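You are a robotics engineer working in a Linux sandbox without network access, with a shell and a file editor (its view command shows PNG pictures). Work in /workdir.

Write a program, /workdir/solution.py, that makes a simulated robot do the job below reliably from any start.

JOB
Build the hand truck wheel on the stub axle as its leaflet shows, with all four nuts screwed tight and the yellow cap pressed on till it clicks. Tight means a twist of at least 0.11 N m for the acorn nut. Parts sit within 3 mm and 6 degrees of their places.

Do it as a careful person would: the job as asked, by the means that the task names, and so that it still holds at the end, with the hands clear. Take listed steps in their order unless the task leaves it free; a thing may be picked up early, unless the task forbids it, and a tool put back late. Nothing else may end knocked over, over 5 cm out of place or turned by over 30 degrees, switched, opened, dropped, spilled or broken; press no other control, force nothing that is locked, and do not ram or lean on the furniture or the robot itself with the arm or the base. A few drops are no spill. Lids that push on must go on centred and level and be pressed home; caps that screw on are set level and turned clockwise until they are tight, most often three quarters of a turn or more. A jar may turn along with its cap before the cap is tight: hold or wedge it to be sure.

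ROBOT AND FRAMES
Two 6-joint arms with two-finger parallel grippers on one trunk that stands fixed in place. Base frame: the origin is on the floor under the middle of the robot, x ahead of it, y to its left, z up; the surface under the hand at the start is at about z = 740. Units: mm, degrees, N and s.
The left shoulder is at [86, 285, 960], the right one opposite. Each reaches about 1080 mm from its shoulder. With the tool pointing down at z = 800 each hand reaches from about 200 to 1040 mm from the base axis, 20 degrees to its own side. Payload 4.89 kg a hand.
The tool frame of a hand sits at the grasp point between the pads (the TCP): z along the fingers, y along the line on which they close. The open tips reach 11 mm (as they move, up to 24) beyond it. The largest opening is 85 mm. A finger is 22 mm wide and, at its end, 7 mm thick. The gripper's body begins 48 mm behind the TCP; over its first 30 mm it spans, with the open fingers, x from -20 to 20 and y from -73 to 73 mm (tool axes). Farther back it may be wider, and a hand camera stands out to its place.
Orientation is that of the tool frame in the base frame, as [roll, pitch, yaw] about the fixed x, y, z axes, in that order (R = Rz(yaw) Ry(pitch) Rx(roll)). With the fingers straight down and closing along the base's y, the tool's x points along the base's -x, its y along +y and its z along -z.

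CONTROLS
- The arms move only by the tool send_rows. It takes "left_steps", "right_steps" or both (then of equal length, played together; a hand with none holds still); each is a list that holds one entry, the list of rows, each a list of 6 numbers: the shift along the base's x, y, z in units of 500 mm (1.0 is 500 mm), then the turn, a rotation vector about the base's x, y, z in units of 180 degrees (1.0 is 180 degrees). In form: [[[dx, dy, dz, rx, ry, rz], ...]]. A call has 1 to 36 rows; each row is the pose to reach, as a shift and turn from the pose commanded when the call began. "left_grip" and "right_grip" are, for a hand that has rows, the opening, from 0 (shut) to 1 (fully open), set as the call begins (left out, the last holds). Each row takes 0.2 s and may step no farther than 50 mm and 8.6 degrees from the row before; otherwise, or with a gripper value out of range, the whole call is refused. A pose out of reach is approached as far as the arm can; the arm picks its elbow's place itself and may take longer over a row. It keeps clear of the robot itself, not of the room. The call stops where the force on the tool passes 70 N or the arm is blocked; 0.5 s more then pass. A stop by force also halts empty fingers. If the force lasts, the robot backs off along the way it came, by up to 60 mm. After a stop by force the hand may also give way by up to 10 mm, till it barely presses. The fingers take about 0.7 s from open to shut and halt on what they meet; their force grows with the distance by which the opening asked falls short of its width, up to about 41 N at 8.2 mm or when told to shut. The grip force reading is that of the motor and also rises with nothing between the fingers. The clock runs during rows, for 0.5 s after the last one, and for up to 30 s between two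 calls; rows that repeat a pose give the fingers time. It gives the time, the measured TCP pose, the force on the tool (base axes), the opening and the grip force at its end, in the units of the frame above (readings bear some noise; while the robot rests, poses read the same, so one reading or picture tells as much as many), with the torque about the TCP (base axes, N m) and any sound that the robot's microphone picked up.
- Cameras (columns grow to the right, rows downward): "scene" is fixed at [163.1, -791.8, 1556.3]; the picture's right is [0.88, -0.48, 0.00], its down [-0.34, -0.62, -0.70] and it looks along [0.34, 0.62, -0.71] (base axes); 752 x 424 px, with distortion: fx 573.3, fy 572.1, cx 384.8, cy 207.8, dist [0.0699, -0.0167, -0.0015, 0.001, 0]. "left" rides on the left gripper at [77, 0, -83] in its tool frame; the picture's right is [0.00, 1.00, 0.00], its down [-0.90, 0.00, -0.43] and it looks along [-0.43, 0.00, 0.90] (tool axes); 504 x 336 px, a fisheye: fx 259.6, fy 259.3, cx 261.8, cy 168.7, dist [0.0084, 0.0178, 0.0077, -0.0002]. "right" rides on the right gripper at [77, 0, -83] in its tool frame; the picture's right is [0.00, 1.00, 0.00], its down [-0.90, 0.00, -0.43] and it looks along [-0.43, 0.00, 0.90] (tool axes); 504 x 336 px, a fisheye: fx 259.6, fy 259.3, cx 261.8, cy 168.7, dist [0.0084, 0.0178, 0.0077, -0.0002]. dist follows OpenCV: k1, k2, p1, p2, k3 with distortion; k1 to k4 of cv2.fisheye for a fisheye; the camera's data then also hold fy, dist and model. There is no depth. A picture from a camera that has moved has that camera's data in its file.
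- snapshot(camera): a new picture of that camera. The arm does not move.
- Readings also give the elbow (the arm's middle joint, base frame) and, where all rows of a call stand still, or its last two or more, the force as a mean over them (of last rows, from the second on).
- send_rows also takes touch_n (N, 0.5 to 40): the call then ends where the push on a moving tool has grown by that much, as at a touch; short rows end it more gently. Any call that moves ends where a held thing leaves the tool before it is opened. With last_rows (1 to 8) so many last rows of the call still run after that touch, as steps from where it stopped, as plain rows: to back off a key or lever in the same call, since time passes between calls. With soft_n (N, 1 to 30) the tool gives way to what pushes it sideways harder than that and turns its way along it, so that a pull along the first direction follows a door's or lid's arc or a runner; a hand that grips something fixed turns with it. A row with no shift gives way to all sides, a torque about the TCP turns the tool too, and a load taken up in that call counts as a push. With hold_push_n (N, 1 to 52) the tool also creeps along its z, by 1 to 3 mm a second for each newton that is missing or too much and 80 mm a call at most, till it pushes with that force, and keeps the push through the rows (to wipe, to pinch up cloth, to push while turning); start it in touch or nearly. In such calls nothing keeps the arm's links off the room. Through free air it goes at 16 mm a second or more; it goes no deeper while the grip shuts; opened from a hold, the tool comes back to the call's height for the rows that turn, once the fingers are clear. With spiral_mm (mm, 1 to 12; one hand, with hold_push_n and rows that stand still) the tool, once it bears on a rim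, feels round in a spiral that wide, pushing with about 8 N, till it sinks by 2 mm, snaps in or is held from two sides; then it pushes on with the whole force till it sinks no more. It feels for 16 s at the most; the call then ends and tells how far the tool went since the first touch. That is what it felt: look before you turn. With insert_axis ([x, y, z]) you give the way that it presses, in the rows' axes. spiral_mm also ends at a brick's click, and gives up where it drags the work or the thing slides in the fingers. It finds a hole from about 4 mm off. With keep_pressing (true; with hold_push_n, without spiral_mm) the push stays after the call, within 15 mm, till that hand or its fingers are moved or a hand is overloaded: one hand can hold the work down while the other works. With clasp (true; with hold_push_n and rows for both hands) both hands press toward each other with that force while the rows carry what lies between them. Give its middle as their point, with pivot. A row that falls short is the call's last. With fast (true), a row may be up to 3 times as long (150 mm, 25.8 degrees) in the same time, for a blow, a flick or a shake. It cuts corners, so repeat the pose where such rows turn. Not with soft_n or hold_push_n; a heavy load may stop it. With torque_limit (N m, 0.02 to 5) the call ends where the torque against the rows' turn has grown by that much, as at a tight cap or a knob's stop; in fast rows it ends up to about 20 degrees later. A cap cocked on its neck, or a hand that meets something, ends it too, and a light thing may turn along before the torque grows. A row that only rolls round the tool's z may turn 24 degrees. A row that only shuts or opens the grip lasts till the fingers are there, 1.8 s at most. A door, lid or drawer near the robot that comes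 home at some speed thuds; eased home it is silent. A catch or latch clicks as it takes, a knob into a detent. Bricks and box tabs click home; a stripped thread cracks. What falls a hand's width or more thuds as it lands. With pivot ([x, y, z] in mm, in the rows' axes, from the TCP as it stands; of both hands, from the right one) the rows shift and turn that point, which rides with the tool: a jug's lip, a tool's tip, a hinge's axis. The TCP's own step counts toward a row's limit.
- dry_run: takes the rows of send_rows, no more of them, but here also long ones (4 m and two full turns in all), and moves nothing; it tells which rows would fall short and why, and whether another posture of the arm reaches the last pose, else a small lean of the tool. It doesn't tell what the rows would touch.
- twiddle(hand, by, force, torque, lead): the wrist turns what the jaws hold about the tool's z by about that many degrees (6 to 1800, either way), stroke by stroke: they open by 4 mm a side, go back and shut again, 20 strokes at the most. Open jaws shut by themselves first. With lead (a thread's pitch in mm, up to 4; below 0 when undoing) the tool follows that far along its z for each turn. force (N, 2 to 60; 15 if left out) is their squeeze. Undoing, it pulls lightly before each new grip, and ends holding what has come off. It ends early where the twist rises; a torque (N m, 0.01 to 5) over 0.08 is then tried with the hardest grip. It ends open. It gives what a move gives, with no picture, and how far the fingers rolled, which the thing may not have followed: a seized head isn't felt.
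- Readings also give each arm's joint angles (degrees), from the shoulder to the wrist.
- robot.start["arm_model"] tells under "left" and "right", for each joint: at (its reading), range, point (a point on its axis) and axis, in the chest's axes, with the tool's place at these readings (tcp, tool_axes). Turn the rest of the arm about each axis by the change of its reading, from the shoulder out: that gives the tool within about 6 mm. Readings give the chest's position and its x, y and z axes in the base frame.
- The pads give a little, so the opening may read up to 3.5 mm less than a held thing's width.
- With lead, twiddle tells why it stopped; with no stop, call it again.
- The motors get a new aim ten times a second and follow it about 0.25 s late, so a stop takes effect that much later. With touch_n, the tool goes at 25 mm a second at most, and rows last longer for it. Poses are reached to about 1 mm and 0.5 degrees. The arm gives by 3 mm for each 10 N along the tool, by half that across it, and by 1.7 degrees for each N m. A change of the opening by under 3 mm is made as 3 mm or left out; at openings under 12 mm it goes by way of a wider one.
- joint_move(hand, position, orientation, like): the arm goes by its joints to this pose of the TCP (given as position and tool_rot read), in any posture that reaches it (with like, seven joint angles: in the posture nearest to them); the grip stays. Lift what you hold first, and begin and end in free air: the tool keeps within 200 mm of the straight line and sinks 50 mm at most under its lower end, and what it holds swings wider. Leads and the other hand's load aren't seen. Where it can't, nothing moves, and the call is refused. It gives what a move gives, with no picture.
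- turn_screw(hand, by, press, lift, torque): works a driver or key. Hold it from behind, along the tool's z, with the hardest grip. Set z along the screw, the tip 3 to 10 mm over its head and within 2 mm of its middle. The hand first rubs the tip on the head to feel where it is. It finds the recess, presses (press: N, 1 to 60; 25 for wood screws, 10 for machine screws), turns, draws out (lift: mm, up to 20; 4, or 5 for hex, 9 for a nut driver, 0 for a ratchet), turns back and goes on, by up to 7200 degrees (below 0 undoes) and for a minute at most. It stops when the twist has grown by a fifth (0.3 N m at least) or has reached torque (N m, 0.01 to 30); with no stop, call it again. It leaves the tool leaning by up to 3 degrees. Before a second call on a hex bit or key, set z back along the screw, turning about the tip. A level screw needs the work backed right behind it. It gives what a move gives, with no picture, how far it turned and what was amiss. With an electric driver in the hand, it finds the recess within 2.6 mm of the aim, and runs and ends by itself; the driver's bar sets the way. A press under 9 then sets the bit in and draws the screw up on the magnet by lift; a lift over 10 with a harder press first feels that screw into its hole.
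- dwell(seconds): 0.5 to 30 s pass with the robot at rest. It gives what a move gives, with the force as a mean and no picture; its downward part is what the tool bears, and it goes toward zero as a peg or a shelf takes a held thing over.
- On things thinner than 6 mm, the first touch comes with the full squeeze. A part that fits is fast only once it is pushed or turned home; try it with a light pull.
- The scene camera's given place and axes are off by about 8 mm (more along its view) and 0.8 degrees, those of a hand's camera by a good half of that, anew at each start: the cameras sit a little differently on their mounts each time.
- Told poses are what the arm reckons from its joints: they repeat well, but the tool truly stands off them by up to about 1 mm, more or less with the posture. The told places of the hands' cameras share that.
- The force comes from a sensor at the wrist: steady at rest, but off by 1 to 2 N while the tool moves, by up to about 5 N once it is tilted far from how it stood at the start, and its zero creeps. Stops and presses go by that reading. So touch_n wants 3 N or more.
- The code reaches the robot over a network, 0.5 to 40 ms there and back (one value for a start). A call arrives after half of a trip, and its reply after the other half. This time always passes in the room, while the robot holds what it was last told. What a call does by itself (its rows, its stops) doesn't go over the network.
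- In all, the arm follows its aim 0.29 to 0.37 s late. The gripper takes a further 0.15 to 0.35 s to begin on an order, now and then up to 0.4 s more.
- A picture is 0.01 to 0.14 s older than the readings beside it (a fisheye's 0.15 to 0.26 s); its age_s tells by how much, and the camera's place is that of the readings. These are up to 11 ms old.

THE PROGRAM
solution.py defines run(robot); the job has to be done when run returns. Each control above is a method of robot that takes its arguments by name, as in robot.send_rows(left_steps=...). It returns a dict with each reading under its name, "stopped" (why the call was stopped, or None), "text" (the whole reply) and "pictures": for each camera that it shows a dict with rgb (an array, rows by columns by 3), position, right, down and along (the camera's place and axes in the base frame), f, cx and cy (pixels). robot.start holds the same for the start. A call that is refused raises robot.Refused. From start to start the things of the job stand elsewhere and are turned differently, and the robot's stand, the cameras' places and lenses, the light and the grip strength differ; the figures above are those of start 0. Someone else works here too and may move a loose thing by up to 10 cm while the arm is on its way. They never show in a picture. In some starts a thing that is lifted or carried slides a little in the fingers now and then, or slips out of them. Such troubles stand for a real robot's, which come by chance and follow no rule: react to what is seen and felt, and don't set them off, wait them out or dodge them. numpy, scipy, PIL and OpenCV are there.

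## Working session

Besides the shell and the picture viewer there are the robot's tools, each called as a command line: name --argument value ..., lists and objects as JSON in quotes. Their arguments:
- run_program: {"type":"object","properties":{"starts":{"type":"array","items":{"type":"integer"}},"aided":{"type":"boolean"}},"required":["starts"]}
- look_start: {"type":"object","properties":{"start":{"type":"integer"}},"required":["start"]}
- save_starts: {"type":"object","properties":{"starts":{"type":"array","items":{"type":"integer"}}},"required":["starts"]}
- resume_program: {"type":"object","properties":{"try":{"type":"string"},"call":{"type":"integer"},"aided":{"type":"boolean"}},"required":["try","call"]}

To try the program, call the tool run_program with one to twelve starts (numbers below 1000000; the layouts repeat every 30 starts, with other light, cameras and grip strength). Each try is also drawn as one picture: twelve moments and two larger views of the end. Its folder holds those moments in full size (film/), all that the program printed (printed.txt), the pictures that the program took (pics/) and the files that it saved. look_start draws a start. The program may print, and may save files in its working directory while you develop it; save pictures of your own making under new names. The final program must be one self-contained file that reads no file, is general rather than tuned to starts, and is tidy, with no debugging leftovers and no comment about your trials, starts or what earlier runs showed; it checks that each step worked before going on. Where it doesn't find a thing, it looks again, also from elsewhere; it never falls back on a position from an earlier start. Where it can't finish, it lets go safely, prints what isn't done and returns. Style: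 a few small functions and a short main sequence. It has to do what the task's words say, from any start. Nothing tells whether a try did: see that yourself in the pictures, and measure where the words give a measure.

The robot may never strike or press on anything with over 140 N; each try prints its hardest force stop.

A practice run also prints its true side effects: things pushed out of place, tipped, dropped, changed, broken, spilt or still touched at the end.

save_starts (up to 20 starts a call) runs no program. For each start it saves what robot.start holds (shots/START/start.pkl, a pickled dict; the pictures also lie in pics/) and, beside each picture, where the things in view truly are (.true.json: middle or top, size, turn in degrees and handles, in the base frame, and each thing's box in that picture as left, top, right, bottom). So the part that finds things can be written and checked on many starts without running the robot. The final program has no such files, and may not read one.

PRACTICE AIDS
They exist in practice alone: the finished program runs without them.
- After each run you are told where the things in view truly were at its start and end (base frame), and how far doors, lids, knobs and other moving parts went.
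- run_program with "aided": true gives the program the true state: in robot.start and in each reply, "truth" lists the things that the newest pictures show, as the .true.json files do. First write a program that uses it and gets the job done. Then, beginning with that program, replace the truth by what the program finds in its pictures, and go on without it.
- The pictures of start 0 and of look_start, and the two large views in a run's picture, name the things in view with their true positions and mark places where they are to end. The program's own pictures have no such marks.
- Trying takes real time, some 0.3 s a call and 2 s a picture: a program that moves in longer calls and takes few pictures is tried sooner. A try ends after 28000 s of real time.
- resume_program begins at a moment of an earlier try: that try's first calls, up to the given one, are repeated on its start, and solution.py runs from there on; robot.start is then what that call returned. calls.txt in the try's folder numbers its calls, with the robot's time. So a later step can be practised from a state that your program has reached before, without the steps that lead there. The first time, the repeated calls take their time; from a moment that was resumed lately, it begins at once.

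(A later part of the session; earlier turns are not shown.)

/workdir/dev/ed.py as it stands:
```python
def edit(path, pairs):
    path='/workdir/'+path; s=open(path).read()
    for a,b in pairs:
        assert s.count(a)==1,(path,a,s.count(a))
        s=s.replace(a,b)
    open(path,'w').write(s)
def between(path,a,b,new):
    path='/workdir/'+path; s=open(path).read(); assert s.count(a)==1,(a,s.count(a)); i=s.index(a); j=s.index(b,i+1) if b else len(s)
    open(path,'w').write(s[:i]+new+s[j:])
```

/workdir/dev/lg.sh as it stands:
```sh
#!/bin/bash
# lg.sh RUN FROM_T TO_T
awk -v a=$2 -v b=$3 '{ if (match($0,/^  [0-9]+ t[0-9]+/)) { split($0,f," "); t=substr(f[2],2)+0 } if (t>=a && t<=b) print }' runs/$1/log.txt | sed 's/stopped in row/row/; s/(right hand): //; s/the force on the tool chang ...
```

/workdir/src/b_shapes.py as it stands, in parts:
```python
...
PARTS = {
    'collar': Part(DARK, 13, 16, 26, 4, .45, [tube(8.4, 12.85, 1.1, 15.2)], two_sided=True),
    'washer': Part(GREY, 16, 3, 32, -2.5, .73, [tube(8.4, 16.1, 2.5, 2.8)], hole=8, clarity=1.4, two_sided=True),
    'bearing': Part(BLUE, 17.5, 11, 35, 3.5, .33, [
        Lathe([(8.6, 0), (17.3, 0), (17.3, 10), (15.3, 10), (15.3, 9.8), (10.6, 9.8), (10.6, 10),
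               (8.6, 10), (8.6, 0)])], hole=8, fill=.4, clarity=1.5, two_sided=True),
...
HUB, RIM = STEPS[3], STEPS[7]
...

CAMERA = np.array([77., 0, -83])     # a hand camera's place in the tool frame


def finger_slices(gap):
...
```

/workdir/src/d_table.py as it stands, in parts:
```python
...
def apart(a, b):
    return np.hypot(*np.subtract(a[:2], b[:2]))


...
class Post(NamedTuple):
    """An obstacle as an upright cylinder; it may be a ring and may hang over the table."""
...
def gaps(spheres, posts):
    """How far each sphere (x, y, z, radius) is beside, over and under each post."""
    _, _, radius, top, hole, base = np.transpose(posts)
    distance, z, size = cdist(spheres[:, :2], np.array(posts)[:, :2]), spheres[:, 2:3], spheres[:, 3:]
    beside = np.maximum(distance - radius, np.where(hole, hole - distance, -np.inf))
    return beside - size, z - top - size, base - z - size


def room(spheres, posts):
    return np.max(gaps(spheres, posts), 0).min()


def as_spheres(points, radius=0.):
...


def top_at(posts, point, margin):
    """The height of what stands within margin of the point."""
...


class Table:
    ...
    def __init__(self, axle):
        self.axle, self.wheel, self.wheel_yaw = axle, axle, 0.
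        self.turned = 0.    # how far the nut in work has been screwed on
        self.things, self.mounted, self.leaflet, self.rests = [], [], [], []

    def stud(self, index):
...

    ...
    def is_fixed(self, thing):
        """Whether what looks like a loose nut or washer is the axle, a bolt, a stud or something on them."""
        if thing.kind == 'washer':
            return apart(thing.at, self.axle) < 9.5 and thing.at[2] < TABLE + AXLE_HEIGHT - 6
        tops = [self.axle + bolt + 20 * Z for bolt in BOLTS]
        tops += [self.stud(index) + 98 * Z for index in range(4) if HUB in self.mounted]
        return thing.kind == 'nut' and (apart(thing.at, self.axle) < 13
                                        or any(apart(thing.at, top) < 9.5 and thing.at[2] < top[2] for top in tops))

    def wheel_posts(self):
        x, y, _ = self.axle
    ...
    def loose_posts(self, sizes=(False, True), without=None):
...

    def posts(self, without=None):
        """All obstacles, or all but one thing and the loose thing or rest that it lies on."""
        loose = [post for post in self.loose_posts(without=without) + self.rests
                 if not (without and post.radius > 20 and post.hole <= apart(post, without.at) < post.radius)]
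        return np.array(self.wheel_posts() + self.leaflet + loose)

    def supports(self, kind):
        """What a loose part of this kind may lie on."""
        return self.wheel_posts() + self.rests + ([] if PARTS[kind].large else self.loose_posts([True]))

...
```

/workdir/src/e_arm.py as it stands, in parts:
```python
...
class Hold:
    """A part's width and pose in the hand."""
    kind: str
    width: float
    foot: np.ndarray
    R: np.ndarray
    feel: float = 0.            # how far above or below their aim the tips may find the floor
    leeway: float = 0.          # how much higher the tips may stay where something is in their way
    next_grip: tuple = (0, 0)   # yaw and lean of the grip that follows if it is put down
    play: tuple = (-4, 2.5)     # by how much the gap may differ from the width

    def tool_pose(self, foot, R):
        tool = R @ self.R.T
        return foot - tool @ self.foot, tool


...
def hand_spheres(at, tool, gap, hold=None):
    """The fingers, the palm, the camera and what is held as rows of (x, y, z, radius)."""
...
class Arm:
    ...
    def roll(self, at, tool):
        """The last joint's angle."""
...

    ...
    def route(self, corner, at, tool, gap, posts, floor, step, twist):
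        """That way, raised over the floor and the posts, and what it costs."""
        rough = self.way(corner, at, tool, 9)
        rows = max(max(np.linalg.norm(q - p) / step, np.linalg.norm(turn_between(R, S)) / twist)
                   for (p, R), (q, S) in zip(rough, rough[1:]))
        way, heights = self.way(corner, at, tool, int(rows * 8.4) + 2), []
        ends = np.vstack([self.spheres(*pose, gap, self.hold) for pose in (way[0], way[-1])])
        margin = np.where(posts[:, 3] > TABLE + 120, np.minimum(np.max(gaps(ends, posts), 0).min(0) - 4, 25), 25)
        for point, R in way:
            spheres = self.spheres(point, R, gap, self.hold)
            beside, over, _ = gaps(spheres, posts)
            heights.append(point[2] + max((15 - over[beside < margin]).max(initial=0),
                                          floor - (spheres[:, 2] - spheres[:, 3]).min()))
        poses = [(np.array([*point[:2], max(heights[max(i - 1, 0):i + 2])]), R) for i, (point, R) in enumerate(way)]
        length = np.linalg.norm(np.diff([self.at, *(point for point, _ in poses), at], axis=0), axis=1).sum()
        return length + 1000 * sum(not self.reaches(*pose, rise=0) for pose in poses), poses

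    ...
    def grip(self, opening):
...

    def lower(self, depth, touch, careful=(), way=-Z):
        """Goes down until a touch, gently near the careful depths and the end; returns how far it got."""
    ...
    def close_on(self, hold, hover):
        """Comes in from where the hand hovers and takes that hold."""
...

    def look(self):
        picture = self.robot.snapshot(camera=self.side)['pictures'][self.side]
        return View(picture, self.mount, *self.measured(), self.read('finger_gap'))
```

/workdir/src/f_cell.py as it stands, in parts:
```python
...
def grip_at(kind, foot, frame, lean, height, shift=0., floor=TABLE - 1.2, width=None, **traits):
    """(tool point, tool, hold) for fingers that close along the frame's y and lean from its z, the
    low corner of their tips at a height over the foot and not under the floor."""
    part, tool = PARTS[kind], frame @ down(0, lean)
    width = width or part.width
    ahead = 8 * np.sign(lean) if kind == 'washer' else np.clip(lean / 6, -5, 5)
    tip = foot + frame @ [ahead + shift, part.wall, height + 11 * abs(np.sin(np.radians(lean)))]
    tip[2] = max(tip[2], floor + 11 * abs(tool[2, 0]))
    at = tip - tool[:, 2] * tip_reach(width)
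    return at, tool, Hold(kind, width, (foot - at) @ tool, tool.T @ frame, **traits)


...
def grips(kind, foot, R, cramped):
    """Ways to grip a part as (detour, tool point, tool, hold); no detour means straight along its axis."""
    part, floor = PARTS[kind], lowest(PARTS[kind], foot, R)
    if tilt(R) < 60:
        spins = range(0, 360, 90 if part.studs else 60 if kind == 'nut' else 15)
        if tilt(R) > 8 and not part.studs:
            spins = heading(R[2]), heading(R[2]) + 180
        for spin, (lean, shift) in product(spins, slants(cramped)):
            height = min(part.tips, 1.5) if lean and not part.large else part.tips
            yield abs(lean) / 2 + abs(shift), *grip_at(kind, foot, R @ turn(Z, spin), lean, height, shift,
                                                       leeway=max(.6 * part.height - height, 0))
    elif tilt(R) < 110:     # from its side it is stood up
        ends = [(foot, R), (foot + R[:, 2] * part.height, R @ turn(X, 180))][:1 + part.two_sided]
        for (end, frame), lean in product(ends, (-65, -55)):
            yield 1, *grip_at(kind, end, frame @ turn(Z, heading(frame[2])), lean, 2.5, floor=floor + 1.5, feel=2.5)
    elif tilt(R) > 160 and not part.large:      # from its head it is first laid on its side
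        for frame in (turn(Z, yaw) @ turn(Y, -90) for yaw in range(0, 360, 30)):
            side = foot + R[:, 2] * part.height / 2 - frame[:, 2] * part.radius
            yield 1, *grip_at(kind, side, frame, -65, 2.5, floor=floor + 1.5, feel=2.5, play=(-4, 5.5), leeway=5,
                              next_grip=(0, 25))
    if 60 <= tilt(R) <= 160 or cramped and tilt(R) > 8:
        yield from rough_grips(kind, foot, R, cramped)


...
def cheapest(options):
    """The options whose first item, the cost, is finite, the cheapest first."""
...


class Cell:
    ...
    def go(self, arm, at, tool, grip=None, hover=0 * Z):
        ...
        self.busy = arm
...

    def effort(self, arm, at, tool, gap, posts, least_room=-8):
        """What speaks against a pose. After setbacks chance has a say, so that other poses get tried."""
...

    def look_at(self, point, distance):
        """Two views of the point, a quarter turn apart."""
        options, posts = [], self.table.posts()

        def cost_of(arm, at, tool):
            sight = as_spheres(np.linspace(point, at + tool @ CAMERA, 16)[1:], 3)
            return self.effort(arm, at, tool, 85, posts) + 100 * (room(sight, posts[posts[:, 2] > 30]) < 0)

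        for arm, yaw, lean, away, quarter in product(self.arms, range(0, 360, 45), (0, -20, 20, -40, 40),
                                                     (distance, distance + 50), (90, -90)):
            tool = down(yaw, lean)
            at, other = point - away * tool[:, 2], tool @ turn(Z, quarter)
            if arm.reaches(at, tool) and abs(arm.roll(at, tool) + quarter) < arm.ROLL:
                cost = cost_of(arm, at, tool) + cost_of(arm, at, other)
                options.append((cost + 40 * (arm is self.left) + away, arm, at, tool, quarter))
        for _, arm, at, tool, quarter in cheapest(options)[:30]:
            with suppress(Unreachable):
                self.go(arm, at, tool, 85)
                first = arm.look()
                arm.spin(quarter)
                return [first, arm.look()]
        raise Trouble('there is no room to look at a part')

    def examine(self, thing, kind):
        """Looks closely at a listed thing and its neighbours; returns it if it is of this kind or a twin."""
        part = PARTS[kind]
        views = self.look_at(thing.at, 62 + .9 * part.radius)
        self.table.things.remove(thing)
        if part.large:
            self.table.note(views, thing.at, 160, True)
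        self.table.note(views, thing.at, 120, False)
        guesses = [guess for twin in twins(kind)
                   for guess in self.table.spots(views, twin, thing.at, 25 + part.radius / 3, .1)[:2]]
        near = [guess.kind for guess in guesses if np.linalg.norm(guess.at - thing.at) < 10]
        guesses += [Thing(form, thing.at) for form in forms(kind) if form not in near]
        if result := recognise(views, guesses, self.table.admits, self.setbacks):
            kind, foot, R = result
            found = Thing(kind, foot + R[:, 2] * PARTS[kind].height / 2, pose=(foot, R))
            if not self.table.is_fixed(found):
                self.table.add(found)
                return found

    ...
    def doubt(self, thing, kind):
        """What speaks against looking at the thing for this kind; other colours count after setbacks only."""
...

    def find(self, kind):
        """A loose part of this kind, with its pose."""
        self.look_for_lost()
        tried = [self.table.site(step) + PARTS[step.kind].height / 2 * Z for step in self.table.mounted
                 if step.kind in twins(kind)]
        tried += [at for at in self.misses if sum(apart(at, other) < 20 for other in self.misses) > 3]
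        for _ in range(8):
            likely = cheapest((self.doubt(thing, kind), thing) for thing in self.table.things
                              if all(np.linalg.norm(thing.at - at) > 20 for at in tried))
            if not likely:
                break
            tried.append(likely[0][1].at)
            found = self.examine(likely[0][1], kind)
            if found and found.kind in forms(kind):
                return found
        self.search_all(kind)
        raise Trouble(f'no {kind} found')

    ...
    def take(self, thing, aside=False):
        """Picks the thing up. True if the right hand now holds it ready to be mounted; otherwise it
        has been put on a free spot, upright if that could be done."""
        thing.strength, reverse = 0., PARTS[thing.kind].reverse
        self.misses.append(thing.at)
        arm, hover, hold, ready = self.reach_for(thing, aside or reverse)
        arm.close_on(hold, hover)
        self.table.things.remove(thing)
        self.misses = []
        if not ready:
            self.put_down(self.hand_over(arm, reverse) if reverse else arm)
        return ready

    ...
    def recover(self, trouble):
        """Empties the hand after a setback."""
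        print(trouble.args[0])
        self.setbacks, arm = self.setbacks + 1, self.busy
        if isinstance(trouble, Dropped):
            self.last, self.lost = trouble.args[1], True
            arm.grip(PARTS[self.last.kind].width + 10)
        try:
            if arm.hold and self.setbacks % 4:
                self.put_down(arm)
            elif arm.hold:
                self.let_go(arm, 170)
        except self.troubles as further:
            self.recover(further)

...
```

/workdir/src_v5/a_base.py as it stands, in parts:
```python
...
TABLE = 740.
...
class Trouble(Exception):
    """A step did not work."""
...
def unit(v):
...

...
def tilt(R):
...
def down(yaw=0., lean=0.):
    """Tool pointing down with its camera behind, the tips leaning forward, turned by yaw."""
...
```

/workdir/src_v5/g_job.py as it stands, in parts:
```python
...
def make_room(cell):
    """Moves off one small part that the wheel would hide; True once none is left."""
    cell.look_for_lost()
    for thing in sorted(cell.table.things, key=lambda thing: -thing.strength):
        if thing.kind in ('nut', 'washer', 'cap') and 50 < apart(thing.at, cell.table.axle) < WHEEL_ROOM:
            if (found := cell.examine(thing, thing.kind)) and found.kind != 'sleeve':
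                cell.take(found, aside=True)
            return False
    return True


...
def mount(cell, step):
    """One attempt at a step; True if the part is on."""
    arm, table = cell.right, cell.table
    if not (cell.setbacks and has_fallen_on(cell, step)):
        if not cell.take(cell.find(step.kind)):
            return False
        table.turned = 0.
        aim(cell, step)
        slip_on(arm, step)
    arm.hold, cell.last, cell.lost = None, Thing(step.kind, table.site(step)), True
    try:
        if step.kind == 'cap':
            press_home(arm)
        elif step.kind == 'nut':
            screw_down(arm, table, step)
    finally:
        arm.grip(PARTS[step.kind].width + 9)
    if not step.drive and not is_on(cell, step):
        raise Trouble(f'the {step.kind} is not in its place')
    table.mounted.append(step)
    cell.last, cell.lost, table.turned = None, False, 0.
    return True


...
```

```bash
cd /workdir && bash dev/lg.sh 034_start63 625 2480 190 | grep "EXAMINE\|MEASURE\|TAKE\|!!!\|DROP" | grep -v "EXAMINE \(tire\|collar\)" | awk 'NR<14 || /TAKE|DROP|met/ {print; next} {buf[NR]=$0}' | head -40; echo; bash dev/lg.sh 034_start63 1750 2480 190 | grep "EXAMINE\|MEASURE\|TAKE\|!!!\|DROP" | head -70;  bash dev/lg.sh 034_start69 330 420 190 | grep "EXAMINE\|MEASURE\|TAKE\|!!!\|DROP"
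```

```text
DROP rim [ 565.17 -150.15  853.12] [([565.0, -224.0, 827.0], 6)]
!!! DROP rim at [ 565. -150.  853.]
EXAMINE rim [ 560.17 -235.15  800.  ] 0.70 for rim
 MEASURE #502 merit 20.0 clarity 0.88 hub c[ 564.75 -224.29  854.34] tilt 0.0 yaw 68.7 dir -180 | err [ -1.25 -74.29  55.34] true tilt 0 yaw 0.0
EXAMINE hub [ 574.17 -251.15  751.  ] 0.41 for rim
EXAMINE hub [ 638.17 -233.15  751.  ] 0.32 for rim
EXAMINE hub [ 520.17 -285.15  751.  ] 0.45 for rim
!!! no rim found
EXAMINE rim [ 565.74 -235.91  800.  ] 0.70 for rim
EXAMINE hub [ 517.5  -244.54  751.  ] 0.43 for rim
EXAMINE hub [ 640.17 -231.15  751.  ] 0.29 for rim
EXAMINE hub [ 580.17 -267.15  751.  ] 0.72 for rim
!!! no rim found
TAKE upturned rim [ 564.59 -224.98  833.78] aside=False
!!! the fingers met something over the rim
DROP upturned rim [427.09 -81.33 997.92] []
!!! DROP upturned rim at [427. -81. 998.]
TAKE rim [454.87 -83.47 790.26] aside=False
TAKE nut [697.01 137.78 747.5 ] aside=False

EXAMINE rim [ 559.74 -215.91  848.  ] 0.20 for rim
 MEASURE #1327 merit 26.6 clarity 1.08 rim c[ 564.57 -218.63  851.94] tilt 17.3 yaw -107.3 dir 85 | err [-0.43  5.37 24.94] true tilt 6 yaw 167.0
 MEASURE #1327 merit 48.4 clarity 1.69 upturned rim c[ 564.63 -225.6   833.75] tilt 6.0 yaw -2.3 dir 93
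TAKE upturned rim [ 564.59 -224.98  833.78] aside=False
!!! the fingers met something over the rim
DROP upturned rim [427.09 -81.33 997.92] []
!!! DROP upturned rim at [427. -81. 998.]
EXAMINE upturned rim [ 508.09 -108.33  800.  ] 0.50 for rim
EXAMINE hub [479.09 -89.33 751.  ] 0.31 for rim
EXAMINE tire [ 204.74 -200.91  751.  ] 0.29 for rim
!!! no rim found
EXAMINE rim [ 499.11 -104.8   764.  ] 0.50 for rim
EXAMINE rim [ 483.11 -202.8   770.  ] 0.20 for rim
EXAMINE hub [473.11 -58.8  751.  ] 0.25 for rim
!!! no rim found
EXAMINE rim [ 499.64 -103.91  764.  ] 0.58 for rim
EXAMINE rim [ 487.74 -125.81  752.  ] 0.48 for rim
EXAMINE tire [ 200.74 -554.91  751.  ] 0.20 for rim
!!! no rim found
EXAMINE rim [ 494.67 -100.04  770.  ] 0.52 for rim
EXAMINE rim [541.87 -70.98 752.  ] 0.37 for rim
EXAMINE rim [ 479.87 -114.98  782.  ] 0.24 for rim
!!! no rim found
EXAMINE rim [ 490.5  -102.28  776.  ] 0.18 for rim
EXAMINE rim [478.12 -81.16 746.  ] 0.28 for rim
EXAMINE tire [ 202.74 -498.91  751.  ] 0.27 for rim
!!! no rim found
EXAMINE hub [463.74 -86.91 751.  ] 0.51 for rim
EXAMINE tire [208.74 229.09 751.  ] 0.28 for rim
!!! no rim found
EXAMINE hub [466.74 -86.91 751.  ] 0.72 for rim
!!! no rim found
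EXAMINE rim [490.82 -96.04 782.  ] 0.45 for rim
 MEASURE #1805 merit 67.9 clarity 1.73 rim c[455.45 -83.27 785.19] tilt 47.7 yaw 160.0 dir -28 | err [ 0.45 -0.27  0.19] true tilt 48 yaw -19.0
TAKE rim [454.87 -83.47 790.26] aside=False
EXAMINE nut [696.74 141.09 751.  ] 0.90 for nut
 MEASURE #1824 merit 3.4 clarity 0.58 washer c[687.72 143.8  758.79] tilt 65.2 yaw -24.5 dir 159 | err [-42.28 535.8    3.79] true tilt 0 yaw -90.0
 MEASURE #1824 merit 24.0 clarity 1.55 nut c[696.89 137.93 748.51] tilt 93.6 yaw 73.5 dir 63 | err [ 0.89 -0.07  1.51] true tilt 90 yaw -29.0
TAKE nut [697.01 137.78 747.5 ] aside=False
EXAMINE nut [604.73 149.19 750.86] 1.00 for nut
DROP rim [ 706.9  -130.1   852.89] [([678.0, -243.0, 773.0], 34)]
!!! DROP rim at [ 707. -130.  853.]
EXAMINE hub [ 680.9 -236.1  751. ] 0.83 for rim
 MEASURE #263 merit 16.3 clarity 0.78 rim c[ 680.9  -240.08  766.31] tilt 0.0 yaw 11.0 dir -180 | err [ 2.9   2.92 -6.69] true tilt 34 yaw -174.0
 MEASURE #263 merit 46.6 clarity 1.61 upturned rim c[ 677.39 -246.13  777.92] tilt 32.6 yaw -114.1 dir 67
 MEASURE #263 merit 15.0 clarity 0.76 rim c[ 681.34 -238.77  758.49] tilt 0.0 yaw 11.7 dir -180 | err [  3.34   4.23 -14.51] true tilt 34 yaw -174.0
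 MEASURE #263 merit 12.5 clarity 0.86 upturned rim c[ 683.46 -237.8   753.5 ] tilt 12.5 yaw -173.0 dir 11
TAKE upturned rim [ 677.24 -246.37  778.76] aside=False
DROP upturned rim [ 622.96 -126.36  947.48] []
!!! DROP upturned rim at [ 623. -126.  947.]
EXAMINE rim [ 598.96 -212.36  751.  ] 0.96 for rim
 MEASURE #283 merit 24.8 clarity 1.01 hub c[ 601.71 -214.36  772.49] tilt 0.0 yaw 31.6 dir -180 | err [-113.29 -114.36  -26.51] true tilt 0 yaw -89.0
 MEASURE #283 merit 77.6 clarity 1.74 rim c[ 601.36 -214.13  746.38] tilt 0.0 yaw 10.6 dir -180 | err [ 0.36 -0.13  0.38] true tilt 0 yaw -170.0
 MEASURE #283 merit 61.1 clarity 1.80 upturned rim c[ 601.36 -214.19  751.94] tilt 0.0 yaw 19.8 dir -180
TAKE rim [ 601.44 -214.14  746.  ] aside=False
EXAMINE nut [529.84 -25.42 751.91] 1.00 for nut
 MEASURE #302 merit 16.2 clarity 1.23 nut c[529.33 -25.7  752.73] tilt 0.0 yaw -3.5 dir -180 | err [-0.67  0.3   0.73] true tilt 0 yaw -91.0
TAKE nut [529.53 -26.11 751.5 ] aside=False
```

```bash
cd /workdir && cp -r src src_v6 && python3 - <<'E'
import sys; sys.path.insert(0,'dev')
from ed import *
between('src/f_cell.py',"    def look_at(self","    def examine(self",'''    def look_at(self, point, distance):
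        """Two views of the point, a quarter turn apart."""
        options, posts = [], self.table.posts()

        def cost_of(arm, at, tool):
            sight = as_spheres(np.linspace(point, at + tool @ CAMERA, 16)[1:], 3)
            return self.effort(arm, at, tool, 85, posts, 3) + 100 * (room(sight, posts[posts[:, 2] > 30]) < 0)

        for arm, yaw, lean, extra in product(self.arms, range(0, 360, 45), (0, -20, 20, -40, 40), (0, 50, 100)):
            tool = down(yaw, lean)
            at = point - (distance + extra) * tool[:, 2]
            cost = cost_of(arm, at, tool) + 40 * (arm is self.left) + extra
            options += [(cost + cost_of(arm, at, tool @ turn(Z, quarter)), arm, at, tool, quarter)
                        for quarter in (90, -90) if cost < np.inf and abs(arm.roll(at, tool) + quarter) < arm.ROLL]
        for _, arm, at, tool, quarter in cheapest(options):
            sweep = [hand_spheres(at, tool @ turn(Z, angle), 85) for angle in np.linspace(0, quarter, 10)]
            with suppress(Unreachable):
                if room(np.vstack(sweep), posts) > 3:
                    self.go(arm, at, tool, 85)
                    first = arm.look()
                    arm.spin(quarter)
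                    return [first, arm.look()]
        raise Trouble('there is no room to look at a part')

''')
edit('src/f_cell.py',[
("""            self.last, self.lost = trouble.args[1], True
            arm.grip(PARTS[self.last.kind].width + 10)
""","""            self.last, self.lost = trouble.args[1], True
            self.table.beware_of(self.last)
            arm.grip(PARTS[self.last.kind].width + 10)
"""),
("""        arm.close_on(hold, hover)
        self.table.things.remove(thing)
        self.misses = []
""","""        if hold.hook:
            thing.at = thing.at + arm.drag(hover)
            return False
        arm.close_on(hold, hover)
        self.table.things.remove(thing)
        self.misses, self.table.heap = [], []
"""),
("""        tried += [at for at in self.misses if sum(apart(at, other) < 20 for other in self.misses) > 3]
        for _ in range(8):
            likely = cheapest((self.doubt(thing, kind), thing) for thing in self.table.things
""","""        for _ in range(8):
            likely = cheapest((self.doubt(thing, kind), thing) for thing in self.hopeful()
"""),
("""    def find(self, kind):""",'''    def hopeful(self):
        """The listed things but those that the fingers have missed again and again."""
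        return [thing for thing in self.table.things if sum(apart(thing.at, at) < 20 for at in self.misses) < 4]

    def find(self, kind):'''),
("""    if tilt(R) < 60:
        spins""","""    if kind == 'washer' and tilt(R) < 8 and floor < TABLE + 1:      # leaning fingers would ride over it
        for frame, lean in product((turn(Z, spin) for spin in range(0, 360, 15)), (30, 45, 60)):
            yield 0, *grip_at(kind, foot, frame, 0, part.tips)
            yield 40, *grip_at(kind, foot + frame @ Y * (HOOK / 2 + 3.5), frame, lean, 0, -2, width=8, hook=True)
    elif tilt(R) < 60:
        spins"""),
("""    ahead = 8 * np.sign""","""    ahead = 8 * np.sign"""),
])
edit('src/e_arm.py',[
("""    play: tuple = (-4, 2.5)     # by how much the gap may differ from the width
""","""    play: tuple = (-4, 2.5)     # by how much the gap may differ from the width
    hook: bool = False          # whether it is only dragged, by a finger in its hole
"""),
("margin = np.where(posts[:, 3] > TABLE + 120, np.minimum(np.max(gaps(ends, posts), 0).min(0) - 4, 25), 25)",
 "slim_and_tall = (posts[:, 2] < 20) & (posts[:, 3] > TABLE + 120)\n        margin = np.where(slim_and_tall, np.minimum(np.max(gaps(ends, posts), 0).min(0) - 4, 25), 25)"),
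("""    def look(self):""",'''    def drag(self, hover):
        """Comes in from where the hand hovers and draws back along the table; returns that shift."""
        self.grip(HOOK)
        self.lower(np.linalg.norm(hover) + 1, 6, way=-unit(hover))
        back = -unit(self.tool[:, 2] * [1, 1, 0])
        shift = back * self.lower(40, 12, way=back)
        self.way_out = [(self.at + hover, self.tool)]
        return shift

    def look(self):''')])
edit('src/b_shapes.py',[("CAMERA = np.array([77., 0, -83])     # a hand camera's place in the tool frame\n",
"CAMERA = np.array([77., 0, -83])     # a hand camera's place in the tool frame\nHOOK = 20                            # the gap at which one finger serves as a hook\n")])
edit('src/d_table.py',[
("""        self.things, self.mounted, self.leaflet, self.rests = [], [], [], []
""","""        self.things, self.mounted, self.leaflet, self.rests, self.heap = [], [], [], [], []
"""),
("self.loose_posts(without=without) + self.rests\n","self.loose_posts(without=without) + self.rests + self.heap\n"),
("""    def supports(self""",'''    def beware_of(self, thing):
        """Keeps the hands out of the room that a large part may take after a fall."""
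        radius, self.heap = PARTS[thing.kind].radius, []
        if PARTS[thing.kind].large:
            self.heap = [Post(*thing.at[:2], radius + 70, top_at(self.wheel_posts(), thing.at, radius) + .7 * radius)]

    def supports(self'''),
("""        tops += [self.stud(index) + 98 * Z for index in range(4) if HUB in self.mounted]
        return thing.kind == 'nut' and (apart(thing.at, self.axle) < 13
                                        or any(apart(thing.at, top) < 9.5 and thing.at[2] < top[2] for top in tops))
""","""        tops += [self.stud(index) + 98 * Z for index in range(4) if HUB in self.mounted]
        return thing.kind == 'nut' and (
            apart(thing.at, self.axle) < 13 or any(apart(thing.at, top) < 9.5 and thing.at[2] < top[2] for top in tops)
            or any(hub.kind == 'hub' and apart(thing.at, hub.at) < 58 for hub in self.things if HUB not in self.mounted))
""")])
edit('src/g_job.py',[
("sorted(cell.table.things, key=lambda thing: -thing.strength)","sorted(cell.hopeful(), key=lambda thing: -thing.strength)"),
("cell.last, cell.lost, table.turned = None, False, 0.","cell.last, cell.lost, table.turned, table.heap = None, False, 0., []")])
E
awk 'length>120 {print FILENAME": "FNR": "length": "$0}' src/*.py; grep -n "play=" src/*.py
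```

```text
src/d_table.py: 116: 121:             or any(hub.kind == 'hub' and apart(thing.at, hub.at) < 58 for hub in self.things if HUB not in self.mounted))
src/f_cell.py:44:            yield 1, *grip_at(kind, side, frame, -65, 2.5, floor=floor + 1.5, feel=2.5, play=(-4, 5.5), leeway=5,
src/f_cell.py:60:            feel=5.5, leeway=1.4 * (middle[2] - floor) - 4, play=(.7 * min(part.width, part.height) - width, 5.5))
```

```bash
cd /workdir && ls && wc -l src/*.py && cat src/a_base.py src/b_shapes.py
```

```text
__pycache__
dev
out
pics
runs
shots
solution.py
src
src_v1
src_v2
src_v3
src_v4
src_v5
src_v6
start0
   60 src/a_base.py
  172 src/b_shapes.py
  232 src/c_view.py
  215 src/d_table.py
  236 src/e_arm.py
  368 src/f_cell.py
  223 src/g_job.py
 1506 total
"""Builds the hand truck wheel on its stub axle, in the leaflet's order.

Lengths are mm, angles degrees. A pose is a point and a rotation matrix; a part's point is the
middle of its foot and its z is its axis.
"""
from contextlib import suppress
from dataclasses import dataclass
from itertools import product
from typing import NamedTuple

import cv2
import numpy as np
from scipy.spatial.distance import cdist
from scipy.spatial.transform import Rotation

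X, Y, Z = np.eye(3)
TABLE = 740.
QUARTERS = 0, 90, 180, 270


class Trouble(Exception):
    """A step did not work."""


class Unreachable(Trouble):
    """The arm cannot take a way; it has not moved."""


class Dropped(Trouble):
    """A part left the fingers; the second argument tells which and where."""


def unit(v):
    return v / (np.linalg.norm(v, axis=-1, keepdims=True) + 1e-12)


def turn(axis, degrees=1.):
    return Rotation.from_rotvec(np.multiply(axis, degrees), degrees=True).as_matrix()


def turn_between(start, end):
    return Rotation.from_matrix(end @ start.T).as_rotvec(degrees=True)


def heading(v):
    return np.degrees(np.arctan2(v[1], v[0]))


def tilt(R):
    return np.degrees(np.arccos(np.clip(R[2, 2], -1, 1)))


def down(yaw=0., lean=0.):
    """Tool pointing down with its camera behind, the tips leaning forward, turned by yaw."""
    return turn(Z, yaw) @ turn(Y, 180 - lean)


def tip_reach(gap):
    return np.interp(gap, [15, 25, 35, 50, 70, 85], [24.1, 23.9, 23.2, 20.8, 16.2, 10.8])


# ---------------------------------------------------------------- the parts' shapes

class Lathe:
    """A body turned from a profile of (radius, height) corners, as a mesh of edges."""

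    def __init__(self, profile, sides=36, at=(0, 0, 0), stretch=1.):
        self.profile, self.at = np.array(profile, float), np.array(at, float)
        r, z = self.profile.T[:, :, None]
        angle = np.radians(90 + (np.arange(sides) + .5) * 360 / sides)
        grid = np.stack([r * np.cos(angle), r * np.sin(angle) * stretch, z + 0 * angle], -1) + at
        around, along = np.roll(grid, -1, 1) - grid, np.diff(grid, axis=0)
        faces = unit(np.cross(around[:-1] + around[1:], along))
        ring_faces = np.concatenate([faces[:1], faces, faces[-1:]])
        edges = [(grid, around, ring_faces[:-1], ring_faces[1:]),
                 (grid[:-1], along, np.roll(faces, 1, 1), faces)]
        start, run, left, right = (np.concatenate([a.reshape(-1, 3) for a in both])
                                   for both in zip(*edges))
        pieces = np.ceil(np.linalg.norm(run, axis=1) / (2 + r.max() / 10)).astype(int)
        edge = np.repeat(np.arange(len(run)), pieces)
        share = np.concatenate([(np.arange(n) + .5) / n for n in pieces if n])
        self.points = start[edge] + share[:, None] * run[edge]
        self.runs, self.faces = run[edge] / pieces[edge, None], np.stack([left[edge], right[edge]])
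        self.sharp = (left * right).sum(1)[edge] < .75
        self.section = cv2.fillPoly(np.zeros((440, 440), np.uint8), [np.int32(self.profile * 4)], 1)
        self.section = cv2.erode(self.section, np.ones((3, 3))) * (sides > 4)

    def contour(self, eye):
        """Points and runs of the creases and outlines that face the eye."""
        front = ((eye - self.points) * self.faces).sum(2) > 0
        shown = (front[0] != front[1]) | (front[0] & self.sharp)
        return self.points[shown], self.runs[shown]

    def holds(self, points):
        x, y, z = np.moveaxis(points - self.at, -1, 0) * 4
        return self.section[np.clip(z, -1, 439).astype(int), np.minimum(np.hypot(x, y), 439).astype(int)] > 0


def tube(inner, outer, low, high):
    return Lathe([(inner, low), (outer, low), (outer, high), (inner, high), (inner, low)])


def arc(r, z, wide, high, degrees):
    return [(r + wide * np.cos(a), z + high * np.sin(a)) for a in np.radians(degrees)]


def contour(bodies, eye):
    """What the eye sees of several bodies' contours, in their own frame."""
    points, runs = map(np.concatenate, zip(*(body.contour(eye) for body in bodies)))
    rays = points + unit(eye - points) * np.geomspace(1.5, 60, 10)[:, None, None]
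    seen = ~np.any([body.holds(rays).any(0) for body in bodies], 0)
    return points[seen], runs[seen]


@dataclass(frozen=True)
class Part:
    colour: int
    radius: float
    height: float
    width: float        # of the place where it is gripped
    tips: float         # height of the finger tips over its foot in that grip
    shows: float        # the least share of its outer edge that has its colour once it is on
    bodies: list
    hole: float = 0.    # radius within which its colour does not show from above
    fill: float = .8    # the share of its picture that has its colour
    wall: float = 0.    # distance of the grip from its axis
    sunk: float = -1.   # up to what height it is hidden once it is on
    clarity: float = 1.     # how clearly it has to show to be believed at once
    reverse: str = ''   # for a part that lies upside down, what it is once it is turned over
    studs: bool = False
    two_sided: bool = False

    @property
    def large(self):
        return self.radius > 50

    def points(self, foot, R):
        return np.vstack([body.points[::3] for body in self.bodies]) @ R.T + foot


RED, BLUE, YELLOW, DARK, GREY = range(5)
STUDS = [turn(Z, angle) @ X * 38 for angle in (45, 135, 225, 315)]
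BOLTS = [np.array([x, y, 0.]) for x in (-38, 38) for y in (-58, 58)]
AXLE_HEIGHT = 98
WHEEL_ROOM = 180        # how far from the axle a loose part has to be for the hand to get at it later
STAND = [Lathe([(0, 0), (70.7, 0), (70.7, 7.5), (0, 7.5)], 4, stretch=1.4),
         Lathe([(15, 7.5), (15, 13), (7.7, 13)]),
         Lathe([(0, 14), (7.7, 14), (7.7, 95), (6, AXLE_HEIGHT), (0, AXLE_HEIGHT)])]
PARTS = {
    'collar': Part(DARK, 13, 16, 26, 4, .45, [tube(8.4, 12.85, 1.1, 15.2)], two_sided=True),
    'washer': Part(GREY, 16, 3, 32, -2.5, .73, [tube(8.4, 16.1, 2.5, 2.8)], hole=8, clarity=1.4, two_sided=True),
    'bearing': Part(BLUE, 17.5, 11, 35, 3.5, .33, [
        Lathe([(8.6, 0), (17.3, 0), (17.3, 10), (15.3, 10), (15.3, 9.8), (10.6, 9.8), (10.6, 10),
               (8.6, 10), (8.6, 0)])], hole=8, fill=.4, clarity=1.5, two_sided=True),
    'hub': Part(RED, 62.5, 53, 41, 36.5, .35, [
        Lathe([(18, 0), (62.5, 0), (62.5, 2), (52.5, 2), (52.5, 33), (50, 35), (20, 35), (20, 46),
               (18, 46), (18, 0)], 48),
        *(Lathe([(0, 35), (4, 35), (4, 52), (0, 52)], 12, at) for at in STUDS)], studs=True),
    'sleeve': Part(YELLOW, 11.5, 24, 23, 8, .12, [tube(8.5, 11.4, 1.1, 22.9)], sunk=20, two_sided=True),
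    'tire': Part(DARK, 100, 52, 47, 32, .45, [
        Lathe([(64, .7), *arc(83.6, 19.6, 16.4, 18.9, range(-90, 1, 30)),
               *arc(83.6, 32.4, 16.4, 18.9, range(0, 91, 30)), (64, 51.3), (53.4, 43.6), (53.4, 8.4), (64, .7)], 48)],
        hole=50, wall=76, two_sided=True),
    'rim': Part(RED, 62.5, 12, 48.5, 4, .56, [
        Lathe([(21.5, 0), (50, 0), (62.3, 8), (62.3, 10), (50.2, 10), (50, 2), (24, 2), (24, 11),
               (21.5, 11), (21.5, 0)], 48),
        *(Lathe([(6, 2), (4.7, 2), (4.7, 0)], 12, at) for at in STUDS)], hole=21, studs=True),
    'nut': Part(GREY, 7.5, 23, 13, 3, 0, [
        Lathe([(4.3, 8), (4.3, 0), (8, 0), (8, 1.8), (6, 1.8)], 18),
        Lathe([(0, 1.8), (7.5, 1.8), (7.5, 17.2), (0, 17.2)], 6),
        Lathe(arc(0, 17.3, 5.8, 5.7, range(0, 91, 30)), 12)], fill=.4),
    'cap': Part(YELLOW, 15, 22, 30, 3, .5, [
        Lathe([(0, 13), (8, 13), (8, 1), (15.1, 1), (15.1, 12.7),
               *arc(0, 13, 14.7, 8, range(15, 91, 15))])], fill=.95),
    'upturned hub': Part(RED, 62.5, 53, 41, 41, 0, [
        Lathe([(12.5, 18), (52.5, 18), (52.5, 45), (62.3, 52.5), (50, 52.5), (50, 20), (20.7, 20), (20.7, 52.5),
               (17.6, 52.5), (17.6, 41), (12.5, 41), (12.5, 18)], 48),
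        *(Lathe([(6, 20), (6, 26), (0, 26)], 12, at) for at in STUDS)], reverse='hub', studs=True),
    'upturned rim': Part(RED, 62.5, 12, 43.8, -1, 0, [
        Lathe([(21.5, 1), (62.3, 2), (62.3, 4), (50, 12), (21.5, 12), (21.5, 1)], 48),
        *(Lathe([(6, 12), (4.7, 12), (4.7, 10)], 12, at) for at in STUDS)], hole=21, wall=40.4, reverse='rim',
        studs=True),
}


@dataclass(frozen=True)
class Step:
    """One step of the leaflet; the heights are over the table."""
    kind: str
    seat: float                     # where the part's foot ends
    entry: float = AXLE_HEIGHT      # where it meets what it has to slip over
    ledge: float = 0.               # what the finger tips cannot get below
    drive: float = 0.               # how far it is screwed or pressed to get to its seat
    stud: int = None


STEPS = [Step('collar', 14, ledge=29), Step('washer', 30), Step('bearing', 33), Step('hub', 33, 44),
         Step('sleeve', 44, ledge=79), Step('bearing', 68, ledge=79), Step('tire', 29, 66, 68),
         Step('rim', 67, 85), *(Step('nut', 69.5, 85, drive=7.5, stud=stud) for stud in (0, 2, 1, 3)),
         Step('washer', 79, ledge=79), Step('cap', 83, drive=2)]
HUB, RIM = STEPS[3], STEPS[7]
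OUTLINES = {'hub': [(62.5, 0, 10, 0), (52.5, 0, 35, 0), (20, 0, 46, 0)],     # radius, base, top, hole
            'tire': [(95, 0, 52, 57), (100, 6, 46, 53)],
            'rim': [(50, 0, 2, 0), (62.5, 0, 10, 50), (24, 0, 11, 0)]}
PITCH = 1.25
SCREWED_NUTS = [Lathe([(8, 0), (8, 1.8), (7, 1.8), (7, 17.2), *arc(0, 17.3, 5.8, 5.7, range(0, 91, 30))],
                      12, at + 36.5 * Z) for at in STUDS]
TIGHT, AMPLE = .125, .17        # the least twist that counts for a nut and the one aimed at, N m


def forms(kind):
    """This kind, upright and upside down."""
    return [other for other, part in PARTS.items() if kind in (other, part.reverse)]


def twins(kind):
    """The kinds that look like this one from afar, itself included."""
    return [other for other, part in PARTS.items()
            if (part.colour, part.large) == (PARTS[kind].colour, PARTS[kind].large)]


CAMERA = np.array([77., 0, -83])     # a hand camera's place in the tool frame
HOOK = 20                            # the gap at which one finger serves as a hook


def finger_slices(gap):
    """Corners of cross-sections through one finger, from its tip to the palm, in the tool frame."""
    tip, inner = tip_reach(gap), gap / 2
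    slices = [(tip, 11, inner, inner + 7), (tip - 19, 11, inner, inner + 11),
              (tip - 38, 14, inner, inner + 17), (-48, 20, 0, .75 * inner + 41), (-78, 20, 0, 63 + inner / 4)]
    return np.array([[(x, y, z) for x in (-half, half) for y in sides] for z, half, *sides in slices])
```

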